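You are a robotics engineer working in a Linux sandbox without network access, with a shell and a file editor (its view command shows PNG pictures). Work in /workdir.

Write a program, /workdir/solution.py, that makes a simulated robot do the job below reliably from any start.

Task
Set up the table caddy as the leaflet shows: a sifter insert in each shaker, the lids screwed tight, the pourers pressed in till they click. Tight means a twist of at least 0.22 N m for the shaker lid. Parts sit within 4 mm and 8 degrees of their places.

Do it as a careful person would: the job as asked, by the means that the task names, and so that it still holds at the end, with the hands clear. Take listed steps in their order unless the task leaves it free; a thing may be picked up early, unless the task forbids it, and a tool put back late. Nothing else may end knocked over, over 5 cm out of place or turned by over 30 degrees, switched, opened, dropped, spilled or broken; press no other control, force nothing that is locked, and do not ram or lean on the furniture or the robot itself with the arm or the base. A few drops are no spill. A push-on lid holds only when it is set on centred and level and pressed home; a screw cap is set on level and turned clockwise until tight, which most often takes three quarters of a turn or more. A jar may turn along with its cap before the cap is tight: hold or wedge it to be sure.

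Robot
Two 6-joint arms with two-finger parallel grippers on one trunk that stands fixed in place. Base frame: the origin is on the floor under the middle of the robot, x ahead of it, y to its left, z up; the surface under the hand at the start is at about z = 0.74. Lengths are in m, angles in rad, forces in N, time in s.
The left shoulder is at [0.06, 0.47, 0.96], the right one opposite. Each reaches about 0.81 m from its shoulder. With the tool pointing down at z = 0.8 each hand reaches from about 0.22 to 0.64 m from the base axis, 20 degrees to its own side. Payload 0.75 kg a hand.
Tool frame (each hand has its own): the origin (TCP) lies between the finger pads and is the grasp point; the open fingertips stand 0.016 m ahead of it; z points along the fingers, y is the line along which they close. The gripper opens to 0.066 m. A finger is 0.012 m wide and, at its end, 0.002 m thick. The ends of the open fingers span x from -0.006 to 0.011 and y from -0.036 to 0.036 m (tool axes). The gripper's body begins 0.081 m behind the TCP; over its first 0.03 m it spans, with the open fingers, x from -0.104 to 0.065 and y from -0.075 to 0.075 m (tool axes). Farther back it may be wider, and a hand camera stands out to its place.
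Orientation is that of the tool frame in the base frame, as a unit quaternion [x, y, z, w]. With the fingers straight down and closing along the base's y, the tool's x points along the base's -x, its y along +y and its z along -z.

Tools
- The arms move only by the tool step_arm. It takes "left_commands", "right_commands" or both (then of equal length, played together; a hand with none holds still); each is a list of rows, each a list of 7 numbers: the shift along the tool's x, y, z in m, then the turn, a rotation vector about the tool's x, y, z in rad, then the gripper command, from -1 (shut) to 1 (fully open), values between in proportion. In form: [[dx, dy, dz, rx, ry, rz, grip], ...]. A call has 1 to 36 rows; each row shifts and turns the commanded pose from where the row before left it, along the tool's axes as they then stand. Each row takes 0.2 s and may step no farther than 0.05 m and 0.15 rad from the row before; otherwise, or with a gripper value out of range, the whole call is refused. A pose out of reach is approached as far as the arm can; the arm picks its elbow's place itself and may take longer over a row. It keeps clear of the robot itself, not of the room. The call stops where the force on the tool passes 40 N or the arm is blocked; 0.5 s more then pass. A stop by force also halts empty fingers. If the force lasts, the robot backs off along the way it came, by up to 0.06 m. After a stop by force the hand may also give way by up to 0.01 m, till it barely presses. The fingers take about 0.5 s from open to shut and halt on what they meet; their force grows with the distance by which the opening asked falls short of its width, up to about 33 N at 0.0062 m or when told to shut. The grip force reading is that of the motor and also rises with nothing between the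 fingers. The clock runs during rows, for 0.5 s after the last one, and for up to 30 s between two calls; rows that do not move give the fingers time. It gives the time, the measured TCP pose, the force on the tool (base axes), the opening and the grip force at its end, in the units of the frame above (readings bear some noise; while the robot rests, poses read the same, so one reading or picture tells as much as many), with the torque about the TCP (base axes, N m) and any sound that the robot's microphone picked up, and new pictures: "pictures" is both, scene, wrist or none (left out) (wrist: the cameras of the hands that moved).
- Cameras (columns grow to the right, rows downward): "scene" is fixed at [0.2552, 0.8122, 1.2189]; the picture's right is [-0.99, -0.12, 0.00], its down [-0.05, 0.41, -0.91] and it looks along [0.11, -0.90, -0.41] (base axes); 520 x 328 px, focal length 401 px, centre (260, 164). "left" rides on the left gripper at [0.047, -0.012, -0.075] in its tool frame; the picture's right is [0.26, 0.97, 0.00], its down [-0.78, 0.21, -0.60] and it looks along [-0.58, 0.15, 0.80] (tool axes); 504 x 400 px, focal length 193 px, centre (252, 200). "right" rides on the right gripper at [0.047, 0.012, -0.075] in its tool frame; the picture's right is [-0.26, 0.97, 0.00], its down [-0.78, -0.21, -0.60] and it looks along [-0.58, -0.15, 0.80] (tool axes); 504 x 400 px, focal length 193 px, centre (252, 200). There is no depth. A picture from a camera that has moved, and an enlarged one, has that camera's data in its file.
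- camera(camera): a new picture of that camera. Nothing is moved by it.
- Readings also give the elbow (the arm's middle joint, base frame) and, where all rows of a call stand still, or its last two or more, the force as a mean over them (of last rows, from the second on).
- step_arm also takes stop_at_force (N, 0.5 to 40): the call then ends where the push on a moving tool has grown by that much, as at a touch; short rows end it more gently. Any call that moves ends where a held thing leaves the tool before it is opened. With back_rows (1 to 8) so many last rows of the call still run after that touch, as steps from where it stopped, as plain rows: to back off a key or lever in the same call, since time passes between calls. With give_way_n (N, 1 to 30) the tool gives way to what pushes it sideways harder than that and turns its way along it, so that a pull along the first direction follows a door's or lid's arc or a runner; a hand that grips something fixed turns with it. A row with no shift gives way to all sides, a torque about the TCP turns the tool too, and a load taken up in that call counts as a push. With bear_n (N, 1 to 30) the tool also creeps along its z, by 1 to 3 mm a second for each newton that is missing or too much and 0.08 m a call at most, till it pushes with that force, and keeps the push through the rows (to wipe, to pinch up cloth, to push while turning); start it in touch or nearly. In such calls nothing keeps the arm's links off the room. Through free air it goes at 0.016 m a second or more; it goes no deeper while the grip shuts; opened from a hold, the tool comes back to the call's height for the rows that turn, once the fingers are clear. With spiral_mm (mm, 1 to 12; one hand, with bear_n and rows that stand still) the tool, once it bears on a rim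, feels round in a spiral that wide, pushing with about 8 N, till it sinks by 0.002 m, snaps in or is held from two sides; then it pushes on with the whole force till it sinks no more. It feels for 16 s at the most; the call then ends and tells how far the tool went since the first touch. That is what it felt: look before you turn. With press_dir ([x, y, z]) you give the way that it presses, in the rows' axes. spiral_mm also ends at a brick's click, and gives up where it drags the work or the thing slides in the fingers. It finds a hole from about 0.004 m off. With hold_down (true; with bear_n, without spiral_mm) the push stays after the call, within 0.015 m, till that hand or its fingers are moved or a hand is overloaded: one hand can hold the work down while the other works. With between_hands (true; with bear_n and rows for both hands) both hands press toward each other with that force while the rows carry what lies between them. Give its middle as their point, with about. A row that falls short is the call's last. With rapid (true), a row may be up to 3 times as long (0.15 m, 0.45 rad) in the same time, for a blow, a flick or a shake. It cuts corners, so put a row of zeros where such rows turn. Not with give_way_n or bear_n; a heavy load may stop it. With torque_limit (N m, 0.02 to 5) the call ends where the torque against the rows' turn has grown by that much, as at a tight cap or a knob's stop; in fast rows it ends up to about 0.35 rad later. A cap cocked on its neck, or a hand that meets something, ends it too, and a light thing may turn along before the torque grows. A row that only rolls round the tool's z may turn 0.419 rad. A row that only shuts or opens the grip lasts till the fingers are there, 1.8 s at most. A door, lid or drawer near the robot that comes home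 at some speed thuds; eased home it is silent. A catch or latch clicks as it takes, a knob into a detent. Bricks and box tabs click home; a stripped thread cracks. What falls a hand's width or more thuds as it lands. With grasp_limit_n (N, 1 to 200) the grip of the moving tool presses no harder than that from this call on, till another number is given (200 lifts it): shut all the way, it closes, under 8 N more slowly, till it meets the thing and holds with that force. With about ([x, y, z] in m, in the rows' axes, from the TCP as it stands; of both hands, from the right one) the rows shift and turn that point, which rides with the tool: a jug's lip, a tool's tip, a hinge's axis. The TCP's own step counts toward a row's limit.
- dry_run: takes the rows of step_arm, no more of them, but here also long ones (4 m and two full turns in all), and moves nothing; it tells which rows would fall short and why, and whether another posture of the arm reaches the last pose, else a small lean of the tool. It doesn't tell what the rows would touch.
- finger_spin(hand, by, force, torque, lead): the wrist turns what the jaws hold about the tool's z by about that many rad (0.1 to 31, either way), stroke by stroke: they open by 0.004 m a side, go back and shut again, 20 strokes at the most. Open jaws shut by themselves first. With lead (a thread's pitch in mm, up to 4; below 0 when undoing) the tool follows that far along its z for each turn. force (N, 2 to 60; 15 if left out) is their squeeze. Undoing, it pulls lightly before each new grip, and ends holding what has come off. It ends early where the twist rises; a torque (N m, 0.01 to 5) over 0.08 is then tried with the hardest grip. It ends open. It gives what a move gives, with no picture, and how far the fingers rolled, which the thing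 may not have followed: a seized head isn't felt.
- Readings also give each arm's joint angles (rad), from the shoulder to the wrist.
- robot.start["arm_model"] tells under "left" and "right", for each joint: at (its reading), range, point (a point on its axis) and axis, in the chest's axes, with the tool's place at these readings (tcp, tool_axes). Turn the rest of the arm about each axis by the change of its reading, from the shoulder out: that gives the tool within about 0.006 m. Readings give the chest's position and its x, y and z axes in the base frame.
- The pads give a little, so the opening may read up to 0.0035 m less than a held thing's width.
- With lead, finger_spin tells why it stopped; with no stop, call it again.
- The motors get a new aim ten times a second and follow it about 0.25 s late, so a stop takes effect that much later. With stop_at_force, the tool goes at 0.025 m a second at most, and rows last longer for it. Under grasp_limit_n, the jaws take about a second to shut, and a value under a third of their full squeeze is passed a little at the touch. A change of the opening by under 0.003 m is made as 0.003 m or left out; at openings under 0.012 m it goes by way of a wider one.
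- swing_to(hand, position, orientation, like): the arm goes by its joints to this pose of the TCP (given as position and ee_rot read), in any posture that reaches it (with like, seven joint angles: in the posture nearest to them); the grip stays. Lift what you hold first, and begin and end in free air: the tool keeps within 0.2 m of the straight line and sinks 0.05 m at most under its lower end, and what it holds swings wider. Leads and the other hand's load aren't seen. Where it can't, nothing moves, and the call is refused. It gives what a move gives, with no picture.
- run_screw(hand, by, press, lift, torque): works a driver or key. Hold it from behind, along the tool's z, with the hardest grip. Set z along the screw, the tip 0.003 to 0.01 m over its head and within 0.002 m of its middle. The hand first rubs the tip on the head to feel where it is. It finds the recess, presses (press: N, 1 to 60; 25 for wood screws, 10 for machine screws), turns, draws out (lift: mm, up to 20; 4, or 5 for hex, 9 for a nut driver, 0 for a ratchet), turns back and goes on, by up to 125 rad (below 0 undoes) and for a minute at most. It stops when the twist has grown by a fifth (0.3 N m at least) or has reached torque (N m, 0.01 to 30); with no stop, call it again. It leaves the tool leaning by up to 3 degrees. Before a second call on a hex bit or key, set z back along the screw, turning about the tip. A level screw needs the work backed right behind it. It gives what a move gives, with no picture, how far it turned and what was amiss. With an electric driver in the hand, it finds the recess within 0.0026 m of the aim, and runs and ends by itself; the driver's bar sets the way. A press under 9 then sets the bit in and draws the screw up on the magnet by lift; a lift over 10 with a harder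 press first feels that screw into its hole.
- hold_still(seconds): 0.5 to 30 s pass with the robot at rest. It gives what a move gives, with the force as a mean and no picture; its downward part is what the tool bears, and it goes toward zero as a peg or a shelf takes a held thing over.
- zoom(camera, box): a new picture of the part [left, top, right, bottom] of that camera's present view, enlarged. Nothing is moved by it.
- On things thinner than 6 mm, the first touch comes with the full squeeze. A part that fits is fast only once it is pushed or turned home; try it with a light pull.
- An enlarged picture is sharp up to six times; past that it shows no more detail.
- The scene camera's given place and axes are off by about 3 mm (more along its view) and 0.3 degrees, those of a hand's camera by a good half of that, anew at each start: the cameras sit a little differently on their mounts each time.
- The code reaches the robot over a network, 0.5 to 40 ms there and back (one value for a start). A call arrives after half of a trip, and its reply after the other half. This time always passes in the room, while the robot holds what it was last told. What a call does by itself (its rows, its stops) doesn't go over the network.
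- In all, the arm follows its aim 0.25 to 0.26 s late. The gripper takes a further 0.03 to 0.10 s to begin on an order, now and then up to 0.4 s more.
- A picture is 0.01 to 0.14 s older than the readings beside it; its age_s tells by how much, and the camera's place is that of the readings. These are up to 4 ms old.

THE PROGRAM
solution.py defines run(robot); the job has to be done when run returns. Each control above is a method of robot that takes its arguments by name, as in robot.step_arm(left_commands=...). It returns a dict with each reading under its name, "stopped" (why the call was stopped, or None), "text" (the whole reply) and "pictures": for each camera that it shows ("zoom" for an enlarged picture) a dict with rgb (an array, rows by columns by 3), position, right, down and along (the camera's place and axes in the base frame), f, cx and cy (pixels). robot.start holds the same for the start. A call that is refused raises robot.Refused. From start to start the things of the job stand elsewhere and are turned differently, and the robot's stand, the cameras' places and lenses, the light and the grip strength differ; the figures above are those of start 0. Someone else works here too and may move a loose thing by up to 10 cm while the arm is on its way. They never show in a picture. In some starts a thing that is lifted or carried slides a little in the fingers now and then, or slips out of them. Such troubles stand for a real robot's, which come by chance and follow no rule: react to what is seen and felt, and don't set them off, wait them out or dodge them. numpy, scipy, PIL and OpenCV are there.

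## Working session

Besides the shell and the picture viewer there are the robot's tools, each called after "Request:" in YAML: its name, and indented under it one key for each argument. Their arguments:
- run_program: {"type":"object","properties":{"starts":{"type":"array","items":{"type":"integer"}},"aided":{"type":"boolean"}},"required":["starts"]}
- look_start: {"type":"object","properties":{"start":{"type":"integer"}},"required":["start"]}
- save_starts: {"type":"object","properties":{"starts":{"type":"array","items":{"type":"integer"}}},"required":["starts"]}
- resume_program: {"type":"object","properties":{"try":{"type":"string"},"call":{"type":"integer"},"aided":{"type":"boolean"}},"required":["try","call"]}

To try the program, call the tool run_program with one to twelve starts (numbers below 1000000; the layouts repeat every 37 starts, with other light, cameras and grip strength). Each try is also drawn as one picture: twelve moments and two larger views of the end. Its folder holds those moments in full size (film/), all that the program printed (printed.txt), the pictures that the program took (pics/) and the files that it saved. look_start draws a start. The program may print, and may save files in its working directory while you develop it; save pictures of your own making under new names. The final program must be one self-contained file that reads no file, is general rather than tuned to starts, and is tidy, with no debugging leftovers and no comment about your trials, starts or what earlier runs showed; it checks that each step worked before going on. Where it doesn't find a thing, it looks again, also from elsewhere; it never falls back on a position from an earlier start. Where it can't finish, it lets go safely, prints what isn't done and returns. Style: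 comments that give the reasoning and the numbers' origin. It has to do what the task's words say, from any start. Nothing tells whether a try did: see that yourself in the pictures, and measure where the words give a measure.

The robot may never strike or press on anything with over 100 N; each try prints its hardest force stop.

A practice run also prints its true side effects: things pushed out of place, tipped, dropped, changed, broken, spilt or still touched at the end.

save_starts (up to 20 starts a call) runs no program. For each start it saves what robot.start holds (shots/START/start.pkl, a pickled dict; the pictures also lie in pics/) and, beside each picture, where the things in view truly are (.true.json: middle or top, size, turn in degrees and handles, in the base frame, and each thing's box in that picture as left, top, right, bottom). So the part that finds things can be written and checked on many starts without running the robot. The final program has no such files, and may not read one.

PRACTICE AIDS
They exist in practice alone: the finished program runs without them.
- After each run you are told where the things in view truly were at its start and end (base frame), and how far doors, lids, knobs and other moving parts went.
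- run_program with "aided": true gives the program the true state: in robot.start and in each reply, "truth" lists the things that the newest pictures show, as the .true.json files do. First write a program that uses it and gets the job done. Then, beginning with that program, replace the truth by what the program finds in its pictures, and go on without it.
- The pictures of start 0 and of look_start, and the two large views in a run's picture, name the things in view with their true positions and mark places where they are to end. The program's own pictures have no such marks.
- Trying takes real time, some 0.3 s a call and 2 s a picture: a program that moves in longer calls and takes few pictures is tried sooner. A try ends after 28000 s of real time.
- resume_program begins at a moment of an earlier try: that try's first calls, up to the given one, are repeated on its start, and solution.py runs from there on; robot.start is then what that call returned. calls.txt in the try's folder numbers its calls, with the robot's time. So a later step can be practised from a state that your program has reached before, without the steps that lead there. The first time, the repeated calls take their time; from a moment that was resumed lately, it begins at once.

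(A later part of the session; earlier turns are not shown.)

Request:
run_program:
  starts: [171,172,173,174,175,176,177,178,179,180,181,182]

```text
start 171: the program ran to its end; ended at 1811 s after 1468 calls; force stops 1, the hardest at 40 N; side effects: none; picture: runs/049_start171/film.png
truly, at the start (base frame, m): wooden caddy block middle [0.525, -0.02, 0.768], turned -90.0 degrees; chilli flakes shaker middle [0.579, 0.273, 0.793], turned -108.0 degrees; sifter insert middle [0.515, 0.307, 0.76], turned -90.0 degrees; oregano shaker middle [0.598, 0.19, 0.793], turned -166.0 degrees; sifter insert middle [0.515, 0.171, 0.76], turned -90.0 degrees; hard cheese shaker middle [0.632, 0.372, 0.793], turned -163.0 degrees; sifter insert middle [0.327, 0.286, 0.755], turned 96.0 degrees; salt shaker middle [0.346, 0.211, 0.793], turned -3.0 degrees; sifter insert middle [0.355, 0.376, 0.76], turned -137.0 degrees; olive oil cruet middle [0.628, -0.453, 0.815], turned -112.0 degrees; chilli oil cruet middle [0.37, -0.102, 0.815], turned 97.0 degrees; vinegar cruet middle [0.529, -0.458, 0.815], turned 52.0 degrees; toothpick pot middle [0.34, -0.206, 0.785], turned 87.0 degrees; table card middle [0.503, -0.35, 0.808], turned -90.0 degrees; shaker lid middle [0.424, 0.336, 0.764], turned -166.0 degrees; shaker lid middle [0.406, 0.15, 0.764], turned -83.0 degrees
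truly, at the end (base frame, m): wooden caddy block middle [0.524, -0.019, 0.768], turned -90.0 degrees; chilli flakes shaker middle [0.482, 0.086, 0.801], turned 177.0 degrees; oregano shaker middle [0.482, 0.016, 0.801], turned 89.0 degrees; hard cheese shaker middle [0.482, -0.054, 0.801], turned 87.0 degrees; salt shaker middle [0.483, -0.124, 0.801], turned 0.0 degrees; olive oil cruet middle [0.554, 0.086, 0.823], turned 90.0 degrees; chilli oil cruet middle [0.554, 0.016, 0.823], turned 178.0 degrees; vinegar cruet middle [0.554, -0.054, 0.823], turned 88.0 degrees; toothpick pot middle [0.545, -0.124, 0.793], turned 73.0 degrees; table card middle [0.588, -0.125, 0.812], turned 91.0 degrees; shaker lid middle [0.482, -0.054, 0.839], turned 49.0 degrees; shaker lid middle [0.482, 0.016, 0.839], turned 116.0 degrees; shaker lid middle [0.483, -0.124, 0.839], turned -169.0 degrees; shaker lid middle [0.482, 0.086, 0.839], turned -68.0 degrees; pourer middle [0.554, 0.086, 0.9], turned -90.0 degrees; pourer middle [0.554, -0.054, 0.9], turned -87.0 degrees
The caddy is set up.
t 1811 cpu 47 3 troubles

start 172: the program ran to its end; ended at 1633 s after 1289 calls; force stops 0; side effects: none; picture: runs/049_start172/film.png
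truly, at the start (base frame, m): wooden caddy block middle [0.525, -0.02, 0.768], turned -90.0 degrees; chilli flakes shaker middle [0.595, 0.307, 0.793], turned -90.0 degrees; sifter insert middle [0.501, 0.311, 0.76], turned 113.0 degrees; oregano shaker middle [0.595, 0.171, 0.793], turned -90.0 degrees; sifter insert middle [0.515, 0.171, 0.76], turned -90.0 degrees; hard cheese shaker middle [0.642, 0.246, 0.793], turned 88.0 degrees; sifter insert middle [0.654, 0.375, 0.76], turned -85.0 degrees; salt shaker middle [0.436, 0.388, 0.793], turned -177.0 degrees; sifter insert middle [0.342, 0.215, 0.76], turned 119.0 degrees; olive oil cruet middle [0.444, -0.568, 0.762], turned 66.0 degrees; chilli oil cruet middle [0.353, -0.023, 0.815], turned 6.0 degrees; vinegar cruet middle [0.754, -0.373, 0.762], turned -95.0 degrees; toothpick pot middle [0.579, -0.261, 0.785], turned -131.0 degrees; table card middle [0.503, -0.35, 0.808], turned -90.0 degrees; shaker lid middle [0.435, 0.307, 0.764], turned -90.0 degrees; shaker lid middle [0.356, 0.319, 0.764], turned 134.0 degrees
truly, at the end (base frame, m): wooden caddy block middle [0.524, -0.019, 0.768], turned -90.0 degrees; chilli flakes shaker middle [0.482, 0.086, 0.801], turned 178.0 degrees; oregano shaker middle [0.482, 0.016, 0.801], turned 178.0 degrees; hard cheese shaker middle [0.482, -0.054, 0.801], turned -2.0 degrees; salt shaker middle [0.482, -0.124, 0.801], turned 179.0 degrees; olive oil cruet middle [0.554, 0.086, 0.823], turned -90.0 degrees; chilli oil cruet middle [0.555, 0.015, 0.823], turned 90.0 degrees; vinegar cruet middle [0.553, -0.055, 0.823], turned 180.0 degrees; toothpick pot middle [0.543, -0.125, 0.793], turned -131.0 degrees; table card middle [0.587, -0.125, 0.812], turned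 -90.0 degrees; shaker lid middle [0.482, 0.086, 0.839], turned 137.0 degrees; shaker lid middle [0.482, 0.016, 0.839], turned -135.0 degrees; shaker lid middle [0.482, -0.054, 0.839], turned -131.0 degrees; shaker lid middle [0.482, -0.124, 0.839], turned -61.0 degrees; pourer middle [0.555, 0.015, 0.9], turned -85.0 degrees; pourer middle [0.554, 0.086, 0.9], turned -86.0 degrees
The caddy is set up.
t 1633 cpu 61 0 troubles

start 173: the program ran to its end; ended at 1693 s after 1357 calls; force stops 0; side effects: none; picture: runs/049_start173/film.png
truly, at the start (base frame, m): wooden caddy block middle [0.446, -0.025, 0.768], turned 178.0 degrees; chilli flakes shaker middle [0.545, 0.307, 0.793], turned -90.0 degrees; sifter insert middle [0.474, 0.269, 0.76], turned 119.0 degrees; oregano shaker middle [0.529, 0.165, 0.793], turned -3.0 degrees; sifter insert middle [0.456, 0.155, 0.76], turned -172.0 degrees; hard cheese shaker middle [0.665, 0.375, 0.768], turned -87.0 degrees; sifter insert middle [0.468, 0.339, 0.76], turned -162.0 degrees; salt shaker middle [0.374, 0.172, 0.793], turned 150.0 degrees; sifter insert middle [0.382, 0.307, 0.76], turned -41.0 degrees; olive oil cruet middle [0.604, -0.281, 0.815], turned -177.0 degrees; chilli oil cruet middle [0.313, -0.278, 0.815], turned -177.0 degrees; toothpick pot middle [0.566, -0.334, 0.785], turned -88.0 degrees; shaker lid middle [0.316, 0.29, 0.764], turned -12.0 degrees; shaker lid middle [0.274, 0.175, 0.759], turned 125.0 degrees; shaker lid middle [0.385, 0.375, 0.764], turned -90.0 degrees; shaker lid middle [0.3, 0.392, 0.764], turned 125.0 degrees
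truly, at the end (base frame, m): wooden caddy block middle [0.445, -0.023, 0.768], turned 179.0 degrees; chilli flakes shaker middle [0.551, 0.016, 0.801], turned 176.0 degrees; oregano shaker middle [0.481, 0.018, 0.801], turned -93.0 degrees; hard cheese shaker middle [0.411, 0.02, 0.801], turned -93.0 degrees; salt shaker middle [0.342, 0.021, 0.801], turned -93.0 degrees; olive oil cruet middle [0.55, -0.056, 0.823], turned -179.0 degrees; chilli oil cruet middle [0.479, -0.054, 0.823], turned 0.0 degrees; vinegar cruet middle [0.41, -0.052, 0.823], turned 89.0 degrees; toothpick pot middle [0.339, -0.042, 0.793], turned -15.0 degrees; table card middle [0.338, -0.086, 0.812], turned -1.0 degrees; shaker lid middle [0.481, 0.018, 0.839], turned -163.0 degrees; shaker lid middle [0.411, 0.02, 0.839], turned 6.0 degrees; shaker lid middle [0.342, 0.021, 0.839], turned 19.0 degrees; shaker lid middle [0.551, 0.016, 0.839], turned -5.0 degrees; pourer middle [0.55, -0.056, 0.9], turned 178.0 degrees; pourer middle [0.41, -0.052, 0.9], turned 177.0 degrees
The caddy is set up.
t 1693 cpu 63 1 troubles

start 174: the program ran to its end; ended at 1605 s after 1305 calls; force stops 0; side effects: none; picture: runs/049_start174/film.png
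truly, at the start (base frame, m): wooden caddy block middle [0.475, -0.02, 0.768], turned -90.0 degrees; chilli flakes shaker middle [0.545, 0.307, 0.793], turned -90.0 degrees; sifter insert middle [0.465, 0.307, 0.76], turned -90.0 degrees; oregano shaker middle [0.545, 0.171, 0.793], turned -90.0 degrees; sifter insert middle [0.465, 0.171, 0.76], turned -90.0 degrees; hard cheese shaker middle [0.662, 0.273, 0.762], turned 11.0 degrees; sifter insert middle [0.277, 0.146, 0.754], turned 82.0 degrees; salt shaker middle [0.576, 0.383, 0.793], turned -14.0 degrees; sifter insert middle [0.388, 0.216, 0.76], turned 69.0 degrees; olive oil cruet middle [0.523, -0.404, 0.815], turned -70.0 degrees; chilli oil cruet middle [0.595, -0.407, 0.815], turned -95.0 degrees; vinegar cruet middle [0.602, -0.319, 0.815], turned -172.0 degrees; toothpick pot middle [0.531, -0.251, 0.785], turned 64.0 degrees; table card middle [0.453, -0.35, 0.808], turned -90.0 degrees; shaker lid middle [0.494, 0.395, 0.764], turned 139.0 degrees; shaker lid middle [0.309, 0.254, 0.764], turned -62.0 degrees
truly, at the end (base frame, m): wooden caddy block middle [0.474, -0.02, 0.768], turned -90.0 degrees; chilli flakes shaker middle [0.433, 0.085, 0.801], turned 177.0 degrees; oregano shaker middle [0.432, 0.015, 0.801], turned 178.0 degrees; hard cheese shaker middle [0.432, -0.055, 0.801], turned 88.0 degrees; salt shaker middle [0.432, -0.125, 0.801], turned -3.0 degrees; olive oil cruet middle [0.504, 0.086, 0.823], turned -180.0 degrees; chilli oil cruet middle [0.504, 0.015, 0.823], turned 2.0 degrees; vinegar cruet middle [0.504, -0.055, 0.823], turned -178.0 degrees; toothpick pot middle [0.495, -0.124, 0.793], turned 49.0 degrees; table card middle [0.538, -0.124, 0.812], turned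 -90.0 degrees; shaker lid middle [0.432, 0.015, 0.839], turned 7.0 degrees; shaker lid middle [0.433, 0.085, 0.839], turned 104.0 degrees; shaker lid middle [0.432, -0.125, 0.839], turned 68.0 degrees; shaker lid middle [0.432, -0.055, 0.839], turned -37.0 degrees; pourer middle [0.504, 0.086, 0.9], turned -86.0 degrees; pourer middle [0.504, -0.055, 0.9], turned -91.0 degrees
The caddy is set up.
t 1605 cpu 60 2 troubles

start 175: the program ran to its end; ended at 2284 s after 1754 calls; force stops 0; side effects: none; picture: runs/049_start175/film.png
truly, at the start (base frame, m): wooden caddy block middle [0.525, -0.07, 0.768], turned -90.0 degrees; chilli flakes shaker middle [0.595, 0.257, 0.793], turned -90.0 degrees; sifter insert middle [0.526, 0.232, 0.76], turned -100.0 degrees; oregano shaker middle [0.595, 0.121, 0.793], turned -90.0 degrees; sifter insert middle [0.515, 0.121, 0.76], turned -90.0 degrees; hard cheese shaker middle [0.624, 0.325, 0.793], turned -89.0 degrees; sifter insert middle [0.376, 0.118, 0.76], turned 162.0 degrees; salt shaker middle [0.619, 0.197, 0.793], turned -6.0 degrees; sifter insert middle [0.341, 0.056, 0.76], turned -19.0 degrees; olive oil cruet middle [0.485, -0.598, 0.768], turned 179.0 degrees; chilli oil cruet middle [0.587, -0.313, 0.815], turned -158.0 degrees; vinegar cruet middle [0.368, -0.167, 0.815], turned -89.0 degrees; toothpick pot middle [0.699, -0.395, 0.755], turned 87.0 degrees; table card middle [0.503, -0.4, 0.808], turned -90.0 degrees; shaker lid middle [0.323, 0.214, 0.759], turned -146.0 degrees; shaker lid middle [0.364, 0.335, 0.764], turned -93.0 degrees
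truly, at the end (base frame, m): wooden caddy block middle [0.525, -0.07, 0.768], turned -90.0 degrees; chilli flakes shaker middle [0.483, 0.035, 0.801], turned -2.0 degrees; oregano shaker middle [0.483, -0.035, 0.801], turned -93.0 degrees; hard cheese shaker middle [0.483, -0.105, 0.801], turned -92.0 degrees; salt shaker middle [0.483, -0.175, 0.801], turned -2.0 degrees; olive oil cruet middle [0.555, 0.035, 0.823], turned 92.0 degrees; chilli oil cruet middle [0.555, -0.035, 0.823], turned -179.0 degrees; vinegar cruet middle [0.555, -0.105, 0.823], turned -178.0 degrees; toothpick pot middle [0.544, -0.175, 0.793], turned 123.0 degrees; table card middle [0.591, -0.175, 0.812], turned -90.0 degrees; shaker lid middle [0.483, -0.175, 0.839], turned -49.0 degrees; shaker lid middle [0.483, 0.035, 0.839], turned 9.0 degrees; shaker lid middle [0.483, -0.035, 0.839], turned -98.0 degrees; shaker lid middle [0.483, -0.105, 0.839], turned -141.0 degrees; pourer middle [0.555, 0.035, 0.9], turned -89.0 degrees; pourer middle [0.555, -0.035, 0.9], turned -86.0 degrees
The caddy is set up.
t 2284 cpu 71 6 troubles

start 176: the program ran to its end; ended at 2956 s after 2541 calls; force stops 0; side effects: caddy rack tipped; picture: runs/049_start176/film.png
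truly, at the start (base frame, m): wooden caddy block middle [0.525, -0.12, 0.768], turned -90.0 degrees; chilli flakes shaker middle [0.595, 0.207, 0.793], turned -90.0 degrees; sifter insert middle [0.514, 0.191, 0.76], turned 176.0 degrees; oregano shaker middle [0.522, 0.065, 0.793], turned 13.0 degrees; sifter insert middle [0.455, 0.108, 0.76], turned -153.0 degrees; hard cheese shaker middle [0.592, 0.294, 0.793], turned -55.0 degrees; sifter insert middle [0.515, 0.275, 0.76], turned -90.0 degrees; salt shaker middle [0.595, 0.139, 0.793], turned -90.0 degrees; sifter insert middle [0.408, 0.282, 0.76], turned 27.0 degrees; olive oil cruet middle [0.574, -0.389, 0.815], turned 84.0 degrees; chilli oil cruet middle [0.756, -0.356, 0.762], turned -46.0 degrees; vinegar cruet middle [0.556, -0.659, 0.762], turned 144.0 degrees; toothpick pot middle [0.701, -0.503, 0.755], turned -94.0 degrees; table card middle [0.503, -0.45, 0.808], turned -90.0 degrees; shaker lid middle [0.377, 0.106, 0.764], turned 57.0 degrees; shaker lid middle [0.364, -0.144, 0.764], turned 58.0 degrees
truly, at the end (base frame, m): wooden caddy block middle [0.525, -0.12, 0.768], turned -90.0 degrees; chilli flakes shaker middle [0.483, -0.015, 0.801], turned -92.0 degrees; oregano shaker middle [0.483, -0.085, 0.801], turned -2.0 degrees; hard cheese shaker middle [0.483, -0.155, 0.801], turned -2.0 degrees; salt shaker middle [0.482, -0.225, 0.801], turned 90.0 degrees; olive oil cruet middle [0.554, -0.015, 0.823], turned 90.0 degrees; chilli oil cruet middle [0.554, -0.084, 0.823], turned 1.0 degrees; vinegar cruet middle [0.554, -0.154, 0.823], turned -1.0 degrees; table card middle [0.591, -0.226, 0.812], turned -90.0 degrees; shaker lid middle [0.483, -0.085, 0.839], turned 75.0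 degrees; shaker lid middle [0.483, -0.015, 0.839], turned 0.0 degrees; shaker lid middle [0.483, -0.155, 0.839], turned -26.0 degrees; shaker lid middle [0.482, -0.225, 0.839], turned -101.0 degrees; pourer middle [0.542, -0.278, 0.799], turned 28.0 degrees; pourer middle [0.58, 0.055, 0.766], turned 173.0 degrees
Not done: pourer of the olive oil, pourer of the chilli oil, pourer of the vinegar.
t 2956 cpu 168 5 troubles

start 177: the program ran to its end; ended at 1599 s after 1248 calls; force stops 0; side effects: none; picture: runs/049_start177/film.png
truly, at the start (base frame, m): wooden caddy block middle [0.44, -0.029, 0.768], turned -160.0 degrees; chilli flakes shaker middle [0.545, 0.307, 0.793], turned -90.0 degrees; sifter insert middle [0.413, 0.251, 0.76], turned 100.0 degrees; oregano shaker middle [0.545, 0.171, 0.793], turned -90.0 degrees; sifter insert middle [0.487, 0.205, 0.76], turned -1.0 degrees; hard cheese shaker middle [0.545, 0.375, 0.793], turned -90.0 degrees; sifter insert middle [0.317, 0.337, 0.76], turned -144.0 degrees; salt shaker middle [0.58, 0.238, 0.793], turned 68.0 degrees; sifter insert middle [0.306, 0.274, 0.76], turned 61.0 degrees; olive oil cruet middle [0.392, -0.454, 0.815], turned -115.0 degrees; chilli oil cruet middle [0.547, -0.278, 0.815], turned 144.0 degrees; vinegar cruet middle [0.699, -0.338, 0.762], turned -84.0 degrees; toothpick pot middle [0.299, -0.416, 0.785], turned -103.0 degrees; table card middle [0.453, -0.35, 0.808], turned -90.0 degrees; shaker lid middle [0.385, 0.307, 0.764], turned -90.0 degrees; shaker lid middle [0.349, 0.174, 0.764], turned 102.0 degrees
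truly, at the end (base frame, m): wooden caddy block middle [0.439, -0.028, 0.768], turned -159.0 degrees; chilli flakes shaker middle [0.522, 0.049, 0.801], turned -71.0 degrees; oregano shaker middle [0.457, 0.024, 0.801], turned 18.0 degrees; hard cheese shaker middle [0.391, -0.001, 0.801], turned -161.0 degrees; salt shaker middle [0.326, -0.026, 0.801], turned -71.0 degrees; olive oil cruet middle [0.548, -0.018, 0.823], turned 22.0 degrees; chilli oil cruet middle [0.482, -0.043, 0.823], turned -157.0 degrees; vinegar cruet middle [0.416, -0.068, 0.823], turned -159.0 degrees; toothpick pot middle [0.347, -0.084, 0.793], turned 113.0 degrees; table card middle [0.363, -0.126, 0.812], turned 21.0 degrees; shaker lid middle [0.326, -0.026, 0.839], turned 55.0 degrees; shaker lid middle [0.391, -0.001, 0.839], turned 171.0 degrees; shaker lid middle [0.457, 0.024, 0.839], turned 163.0 degrees; shaker lid middle [0.522, 0.049, 0.839], turned 37.0 degrees; pourer middle [0.482, -0.043, 0.9], turned -159.0 degrees; pourer middle [0.416, -0.068, 0.9], turned -160.0 degrees
The caddy is set up.
t 1599 cpu 47 2 troubles

start 178: the program ran to its end; ended at 1662 s after 1290 calls; force stops 0; side effects: none; picture: runs/049_start178/film.png
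truly, at the start (base frame, m): wooden caddy block middle [0.475, -0.07, 0.768], turned -90.0 degrees; chilli flakes shaker middle [0.545, 0.257, 0.793], turned -90.0 degrees; sifter insert middle [0.465, 0.257, 0.76], turned -90.0 degrees; oregano shaker middle [0.545, 0.121, 0.793], turned -90.0 degrees; sifter insert middle [0.465, 0.121, 0.76], turned -90.0 degrees; hard cheese shaker middle [0.516, 0.341, 0.793], turned -179.0 degrees; sifter insert middle [0.374, 0.177, 0.76], turned 48.0 degrees; salt shaker middle [0.598, 0.189, 0.793], turned 24.0 degrees; sifter insert middle [0.465, 0.189, 0.76], turned -90.0 degrees; olive oil cruet middle [0.418, -0.493, 0.815], turned 174.0 degrees; chilli oil cruet middle [0.559, -0.275, 0.815], turned -62.0 degrees; vinegar cruet middle [0.556, -0.477, 0.815], turned -25.0 degrees; toothpick pot middle [0.326, -0.326, 0.785], turned -169.0 degrees; table card middle [0.453, -0.4, 0.808], turned -90.0 degrees; shaker lid middle [0.273, 0.265, 0.759], turned 168.0 degrees; shaker lid middle [0.305, 0.062, 0.764], turned -141.0 degrees
truly, at the end (base frame, m): wooden caddy block middle [0.474, -0.068, 0.768], turned -90.0 degrees; chilli flakes shaker middle [0.432, 0.037, 0.801], turned -93.0 degrees; oregano shaker middle [0.432, -0.033, 0.801], turned 178.0 degrees; hard cheese shaker middle [0.432, -0.103, 0.801], turned 87.0 degrees; salt shaker middle [0.432, -0.173, 0.801], turned 88.0 degrees; olive oil cruet middle [0.504, 0.037, 0.823], turned 2.0 degrees; chilli oil cruet middle [0.504, -0.033, 0.823], turned -88.0 degrees; vinegar cruet middle [0.504, -0.103, 0.823], turned -89.0 degrees; toothpick pot middle [0.493, -0.174, 0.793], turned -169.0 degrees; table card middle [0.538, -0.172, 0.812], turned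 -90.0 degrees; shaker lid middle [0.432, -0.103, 0.839], turned 147.0 degrees; shaker lid middle [0.432, -0.033, 0.839], turned 130.0 degrees; shaker lid middle [0.432, -0.173, 0.839], turned 138.0 degrees; shaker lid middle [0.432, 0.037, 0.839], turned -135.0 degrees; pourer middle [0.504, -0.033, 0.9], turned -92.0 degrees; pourer middle [0.504, 0.037, 0.9], turned -91.0 degrees
The caddy is set up.
t 1662 cpu 42 2 troubles

start 179: the program ran to its end; ended at 1811 s after 1423 calls; force stops 0; side effects: none; picture: runs/049_start179/film.png
truly, at the start (base frame, m): wooden caddy block middle [0.475, -0.12, 0.768], turned -90.0 degrees; chilli flakes shaker middle [0.545, 0.207, 0.793], turned -90.0 degrees; sifter insert middle [0.465, 0.207, 0.76], turned -90.0 degrees; oregano shaker middle [0.545, 0.071, 0.793], turned -90.0 degrees; sifter insert middle [0.485, 0.121, 0.76], turned -92.0 degrees; hard cheese shaker middle [0.684, 0.136, 0.762], turned -132.0 degrees; sifter insert middle [0.299, 0.315, 0.76], turned -121.0 degrees; salt shaker middle [0.325, 0.162, 0.793], turned 1.0 degrees; sifter insert middle [0.288, -0.029, 0.76], turned -99.0 degrees; olive oil cruet middle [0.701, -0.505, 0.762], turned -85.0 degrees; chilli oil cruet middle [0.304, -0.39, 0.815], turned -108.0 degrees; vinegar cruet middle [0.365, -0.542, 0.815], turned -14.0 degrees; toothpick pot middle [0.472, -0.515, 0.785], turned -11.0 degrees; table card middle [0.453, -0.45, 0.808], turned -90.0 degrees; shaker lid middle [0.32, 0.043, 0.764], turned 115.0 degrees; shaker lid middle [0.385, 0.071, 0.764], turned -90.0 degrees
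truly, at the end (base frame, m): wooden caddy block middle [0.474, -0.118, 0.768], turned -90.0 degrees; chilli flakes shaker middle [0.431, -0.013, 0.801], turned 178.0 degrees; oregano shaker middle [0.431, -0.083, 0.801], turned 179.0 degrees; hard cheese shaker middle [0.432, -0.153, 0.801], turned -92.0 degrees; salt shaker middle [0.432, -0.223, 0.801], turned -1.0 degrees; olive oil cruet middle [0.503, -0.013, 0.823], turned -179.0 degrees; chilli oil cruet middle [0.504, -0.083, 0.823], turned 0.0 degrees; vinegar cruet middle [0.504, -0.153, 0.823], turned -178.0 degrees; toothpick pot middle [0.494, -0.223, 0.793], turned 49.0 degrees; table card middle [0.539, -0.224, 0.812], turned -90.0 degrees; shaker lid middle [0.431, -0.083, 0.839], turned 74.0 degrees; shaker lid middle [0.431, -0.013, 0.839], turned -162.0 degrees; shaker lid middle [0.432, -0.223, 0.839], turned 42.0 degrees; shaker lid middle [0.432, -0.153, 0.839], turned 80.0 degrees; pourer middle [0.504, -0.153, 0.9], turned -89.0 degrees; pourer middle [0.504, -0.083, 0.9], turned -88.0 degrees
The caddy is set up.
t 1811 cpu 63 2 troubles

start 180: the program ran to its end; ended at 1750 s after 1378 calls; force stops 0; side effects: none; picture: runs/049_start180/film.png
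truly, at the start (base frame, m): wooden caddy block middle [0.475, -0.02, 0.768], turned -90.0 degrees; chilli flakes shaker middle [0.545, 0.307, 0.793], turned -90.0 degrees; sifter insert middle [0.473, 0.248, 0.76], turned -43.0 degrees; oregano shaker middle [0.545, 0.171, 0.793], turned -90.0 degrees; sifter insert middle [0.478, 0.166, 0.76], turned -83.0 degrees; hard cheese shaker middle [0.391, 0.271, 0.793], turned 160.0 degrees; sifter insert middle [0.317, 0.218, 0.76], turned 158.0 degrees; salt shaker middle [0.569, 0.234, 0.793], turned -164.0 degrees; sifter insert middle [0.302, 0.148, 0.76], turned 3.0 degrees; olive oil cruet middle [0.293, -0.355, 0.815], turned 42.0 degrees; chilli oil cruet middle [0.523, -0.452, 0.815], turned -168.0 degrees; vinegar cruet middle [0.572, -0.318, 0.815], turned -112.0 degrees; toothpick pot middle [0.295, -0.05, 0.785], turned 85.0 degrees; table card middle [0.453, -0.35, 0.808], turned -90.0 degrees; shaker lid middle [0.451, 0.394, 0.764], turned -28.0 degrees; shaker lid middle [0.385, 0.171, 0.764], turned -90.0 degrees
truly, at the end (base frame, m): wooden caddy block middle [0.475, -0.02, 0.768], turned -90.0 degrees; chilli flakes shaker middle [0.433, 0.085, 0.801], turned 88.0 degrees; oregano shaker middle [0.433, 0.015, 0.801], turned -92.0 degrees; hard cheese shaker middle [0.433, -0.055, 0.801], turned -2.0 degrees; salt shaker middle [0.433, -0.125, 0.801], turned -92.0 degrees; olive oil cruet middle [0.505, 0.085, 0.823], turned 88.0 degrees; chilli oil cruet middle [0.505, 0.015, 0.823], turned -87.0 degrees; vinegar cruet middle [0.504, -0.055, 0.823], turned -180.0 degrees; toothpick pot middle [0.495, -0.126, 0.793], turned -80.0 degrees; table card middle [0.54, -0.124, 0.812], turned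 -90.0 degrees; shaker lid middle [0.433, 0.015, 0.839], turned -173.0 degrees; shaker lid middle [0.433, 0.085, 0.839], turned -73.0 degrees; shaker lid middle [0.433, -0.055, 0.839], turned 62.0 degrees; shaker lid middle [0.433, -0.125, 0.839], turned 124.0 degrees; pourer middle [0.505, 0.015, 0.9], turned -90.0 degrees; pourer middle [0.504, -0.055, 0.9], turned -90.0 degrees
The caddy is set up.
t 1750 cpu 48 4 troubles

start 181: the program ran to its end; ended at 2226 s after 1929 calls; force stops 1, the hardest at 40 N; side effects: none; picture: runs/049_start181/film.png
truly, at the start (base frame, m): wooden caddy block middle [0.575, -0.02, 0.768], turned -90.0 degrees; chilli flakes shaker middle [0.645, 0.307, 0.793], turned -90.0 degrees; sifter insert middle [0.565, 0.307, 0.76], turned -90.0 degrees; oregano shaker middle [0.645, 0.171, 0.793], turned -90.0 degrees; sifter insert middle [0.525, 0.161, 0.76], turned 22.0 degrees; hard cheese shaker middle [0.668, 0.375, 0.793], turned 93.0 degrees; sifter insert middle [0.565, 0.375, 0.76], turned -90.0 degrees; salt shaker middle [0.645, 0.239, 0.793], turned -90.0 degrees; sifter insert middle [0.392, 0.25, 0.76], turned -61.0 degrees; olive oil cruet middle [0.441, -0.431, 0.815], turned 89.0 degrees; chilli oil cruet middle [0.393, -0.292, 0.815], turned 92.0 degrees; vinegar cruet middle [0.634, -0.36, 0.815], turned 125.0 degrees; toothpick pot middle [0.411, -0.363, 0.785], turned 79.0 degrees; table card middle [0.553, -0.35, 0.808], turned -90.0 degrees; shaker lid middle [0.409, 0.352, 0.764], turned 54.0 degrees; shaker lid middle [0.374, -0.129, 0.759], turned -130.0 degrees
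truly, at the end (base frame, m): wooden caddy block middle [0.541, -0.023, 0.768], turned -93.0 degrees; chilli flakes shaker middle [0.504, 0.084, 0.801], turned -94.0 degrees; oregano shaker middle [0.5, 0.014, 0.801], turned -95.0 degrees; hard cheese shaker middle [0.497, -0.056, 0.801], turned -5.0 degrees; salt shaker middle [0.493, -0.126, 0.801], turned -95.0 degrees; olive oil cruet middle [0.576, 0.08, 0.823], turned 89.0 degrees; chilli oil cruet middle [0.572, 0.01, 0.823], turned -3.0 degrees; vinegar cruet middle [0.569, -0.059, 0.823], turned 177.0 degrees; toothpick pot middle [0.555, -0.129, 0.793], turned 1.0 degrees; table card middle [0.599, -0.132, 0.812], turned -93.0 degrees; shaker lid middle [0.493, -0.126, 0.839], turned 35.0 degrees; shaker lid middle [0.497, -0.056, 0.839], turned 99.0 degrees; shaker lid middle [0.504, 0.084, 0.839], turned 76.0 degrees; shaker lid middle [0.5, 0.014, 0.839], turned -147.0 degrees; pourer middle [0.572, 0.01, 0.9], turned -90.0 degrees; pourer middle [0.576, 0.08, 0.9], turned -92.0 degrees
Not done: pourer of the vinegar.
t 2226 cpu 76 2 troubles

start 182: the program ran to its end; ended at 1935 s after 1532 calls; force stops 0; side effects: none; picture: runs/049_start182/film.png
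truly, at the start (base frame, m): wooden caddy block middle [0.475, -0.02, 0.768], turned -90.0 degrees; chilli flakes shaker middle [0.522, 0.285, 0.793], turned -163.0 degrees; sifter insert middle [0.455, 0.277, 0.76], turned 147.0 degrees; oregano shaker middle [0.545, 0.171, 0.793], turned -90.0 degrees; sifter insert middle [0.477, 0.178, 0.76], turned -80.0 degrees; hard cheese shaker middle [0.664, 0.303, 0.762], turned -100.0 degrees; sifter insert middle [0.325, 0.299, 0.76], turned 126.0 degrees; salt shaker middle [0.324, 0.162, 0.793], turned 179.0 degrees; sifter insert middle [0.286, 0.039, 0.76], turned -91.0 degrees; olive oil cruet middle [0.318, -0.448, 0.815], turned 68.0 degrees; chilli oil cruet middle [0.701, -0.433, 0.762], turned -78.0 degrees; vinegar cruet middle [0.287, -0.259, 0.815], turned 79.0 degrees; toothpick pot middle [0.463, -0.218, 0.789], turned -93.0 degrees; table card middle [0.453, -0.35, 0.808], turned -90.0 degrees; shaker lid middle [0.385, 0.307, 0.764], turned -90.0 degrees; shaker lid middle [0.385, 0.171, 0.764], turned -90.0 degrees
truly, at the end (base frame, m): wooden caddy block middle [0.474, -0.019, 0.768], turned -90.0 degrees; chilli flakes shaker middle [0.432, 0.086, 0.801], turned 88.0 degrees; oregano shaker middle [0.432, 0.016, 0.801], turned 179.0 degrees; hard cheese shaker middle [0.432, -0.054, 0.801], turned -1.0 degrees; salt shaker middle [0.433, -0.124, 0.801], turned -180.0 degrees; olive oil cruet middle [0.503, 0.087, 0.823], turned 0.0 degrees; chilli oil cruet middle [0.504, 0.016, 0.823], turned 93.0 degrees; vinegar cruet middle [0.504, -0.054, 0.823], turned -88.0 degrees; toothpick pot middle [0.495, -0.123, 0.793], turned 135.0 degrees; table card middle [0.541, -0.123, 0.812], turned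 -90.0 degrees; shaker lid middle [0.432, 0.016, 0.839], turned 107.0 degrees; shaker lid middle [0.432, 0.086, 0.839], turned -74.0 degrees; shaker lid middle [0.432, -0.054, 0.839], turned 105.0 degrees; shaker lid middle [0.433, -0.124, 0.839], turned 40.0 degrees; pourer middle [0.503, 0.087, 0.9], turned -92.0 degrees; pourer middle [0.504, -0.054, 0.9], turned -91.0 degrees
The caddy is set up.
t 1935 cpu 73 7 troubles
```

```bash
cd /workdir; for d in runs/049*; do echo "== $(basename $d)"; grep -h "TROUBLE\|REFOUND\|ADRIFT\|SLIDE" $d/log.txt | cut -c1-130; grep -h POINT $d/log.txt | awk '{printf "%s:%s ", $4, $(NF-1)}'; echo; done
```

```text
== 049_start171
951 1202 TROUBLE out of reach
965 1217 ADRIFT [2.0 1.7 9.4 0.4 -0.4 0.3] [0.5 7.7 17.7 -1.5 -15.0 5.8]
1187 1460 TROUBLE stopped in row 3 (left hand): the force on the tool passed its limit at 40 N (the readings are from after the st
1394 1721 TROUBLE the pourer needs another grasp
olive:1.312 chilli:-3.433 chilli:-0.2789 vinegar:-26.54 vinegar:-0.9394 
== 049_start172
973 1224 ADRIFT [-2.2 -2.6 -10.3 -0.9 0.3 0.0] [-1.9 -11.2 -6.5 4.9 0.4 -3.9]
olive:-0.6353 chilli:-2.649 vinegar:-0.9487 
== 049_start173
515 537 TROUBLE the insert has moved
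551 583 REFOUND insert [0.539 0.282 0.763] [0.067 -0.055 -0.000] 1
olive:10.94 olive:0.9736 chilli:4.832 chilli:0.2647 vinegar:1.54 
== 049_start174
276 241 TROUBLE the fingers missed the salt
316 289 REFOUND salt [0.560 0.337 0.795] [-0.017 -0.049 0.002] 1
1084 1340 TROUBLE the pourer needs another grasp
olive:-1.893 chilli:4.829 chilli:0.9545 vinegar:9.441 vinegar:1.769 
== 049_start175
587 621 TROUBLE the fingers missed the lid
627 674 REFOUND lid [0.479 0.215 0.765] [0.064 0.021 0.001] 1
1026 1338 TROUBLE the toothpicks needs another grasp
1061 1396 TROUBLE the toothpicks needs another grasp
1075 1421 TROUBLE stopped in row 23 (left hand): the held thing left the tool; the commanded pose is now the measured one
1119 1487 REFOUND toothpicks [0.404 -0.027 0.787] [0.012 -0.002 -0.052] 1
1131 1501 TROUBLE the hand does not get to its grasp
1500 1952 TROUBLE the pourer needs another grasp
1521 1977 ADRIFT [-1.6 1.2 8.1 0.5 -0.5 0.3] [-2.1 15.1 -5.1 -3.9 0.6 4.3]
olive:3.59 olive:0.0973 chilli:-2.795 vinegar:174.8 vinegar:141.6 vinegar:108.7 vinegar:77.4 vinegar:45.94 vinegar:14.44 vinegar:2.199 
== 049_start176
1062 1339 ADRIFT [-3.8 5.6 -4.9 -0.2 0.6 0.3] [-10.1 -13.6 12.1 -0.4 -8.8 -6.5]
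1086 1368 TROUBLE the vinegar needs another grasp
1302 1627 TROUBLE the pourer has moved
1359 1704 REFOUND pourer [0.582 0.059 0.766] [0.026 0.073 -0.137] 0.03895
1365 1716 TROUBLE the pourer has moved
1619 1947 REFOUND pourer [0.483 -0.278 0.770] [0.058 0.121 -0.019] 0.2762
1623 1958 TROUBLE the pourer has moved
1943 2321 TROUBLE the pourer has moved
2264 2663 REFOUND pourer [0.458 -0.269 0.773] [-0.025 0.010 0.003] 0.004769

== 049_start177
286 249 ADRIFT [-3.0 3.3 -7.0 0.8 0.8 -0.0] [0.0 -3.1 -14.5 5.4 0.5 -2.3]
945 1231 ADRIFT [-3.6 3.2 -6.5 -0.6 0.3 0.1] [-10.3 -8.1 -3.5 5.9 8.5 -7.2]
1068 1387 TROUBLE the pourer needs another grasp
1073 1392 TROUBLE the pourer needs another grasp
olive:-0.2728 chilli:2.993 chilli:-0.6855 vinegar:-0.1435 
== 049_start178
312 279 TROUBLE the salt has slid in the fingers
1099 1417 TROUBLE the pourer needs another grasp
olive:3.575 olive:0.79 chilli:7.252 chilli:0.6749 vinegar:-2.535 
== 049_start179
350 344 TROUBLE the cheese needs another grasp
961 1271 ADRIFT [-2.5 -2.0 -11.2 -0.5 1.5 -0.2] [3.3 -25.8 0.2 -4.3 -2.6 1.9]
1149 1484 TROUBLE the vinegar sits badly
olive:4.956 olive:-0.2056 chilli:0.2117 vinegar:0.5433 
== 049_start180
365 345 TROUBLE the salt has slid in the fingers
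387 380 TROUBLE the salt has moved
430 447 REFOUND salt [0.317 0.067 0.793] [-0.023 0.062 0.001] 1
1142 1447 TROUBLE the pourer needs another grasp
1150 1455 TROUBLE the pourer needs another grasp
olive:-3.21 olive:0.07381 chilli:5.224 chilli:0.7765 vinegar:0.05469 
== 049_start181
196 132 SLIDE right [-0.038 0.000 0.000] [0.524 -0.020 0.783]
230 195 ADRIFT [-3.4 -4.8 -8.0 0.1 0.4 -0.4] [8.6 -17.0 4.0 5.0 7.8 -0.9]
1348 1645 TROUBLE the pourer needs another grasp
1391 1687 TROUBLE the pourer has moved
1723 2038 REFOUND pourer [0.646 -0.031 0.767] [0.079 0.028 -0.135] 0.008781
olive:5.431 olive:1.708 chilli:-1.864 
== 049_start182
351 344 TROUBLE the cheese needs another grasp
918 1166 TROUBLE out of reach
929 1181 TROUBLE the toothpicks has landed on a pocket's rim
957 1215 TROUBLE the fingers missed the toothpicks
997 1264 REFOUND toothpicks [0.580 -0.225 0.769] [0.022 -0.016 -0.016] 4.983e-07
1002 1274 TROUBLE the toothpicks needs another grasp
1303 1646 TROUBLE the pourer needs another grasp
1308 1650 TROUBLE the pourer needs another grasp
olive:2.694 chilli:5.008 chilli:1.615 vinegar:13.04 vinegar:2.01 
```

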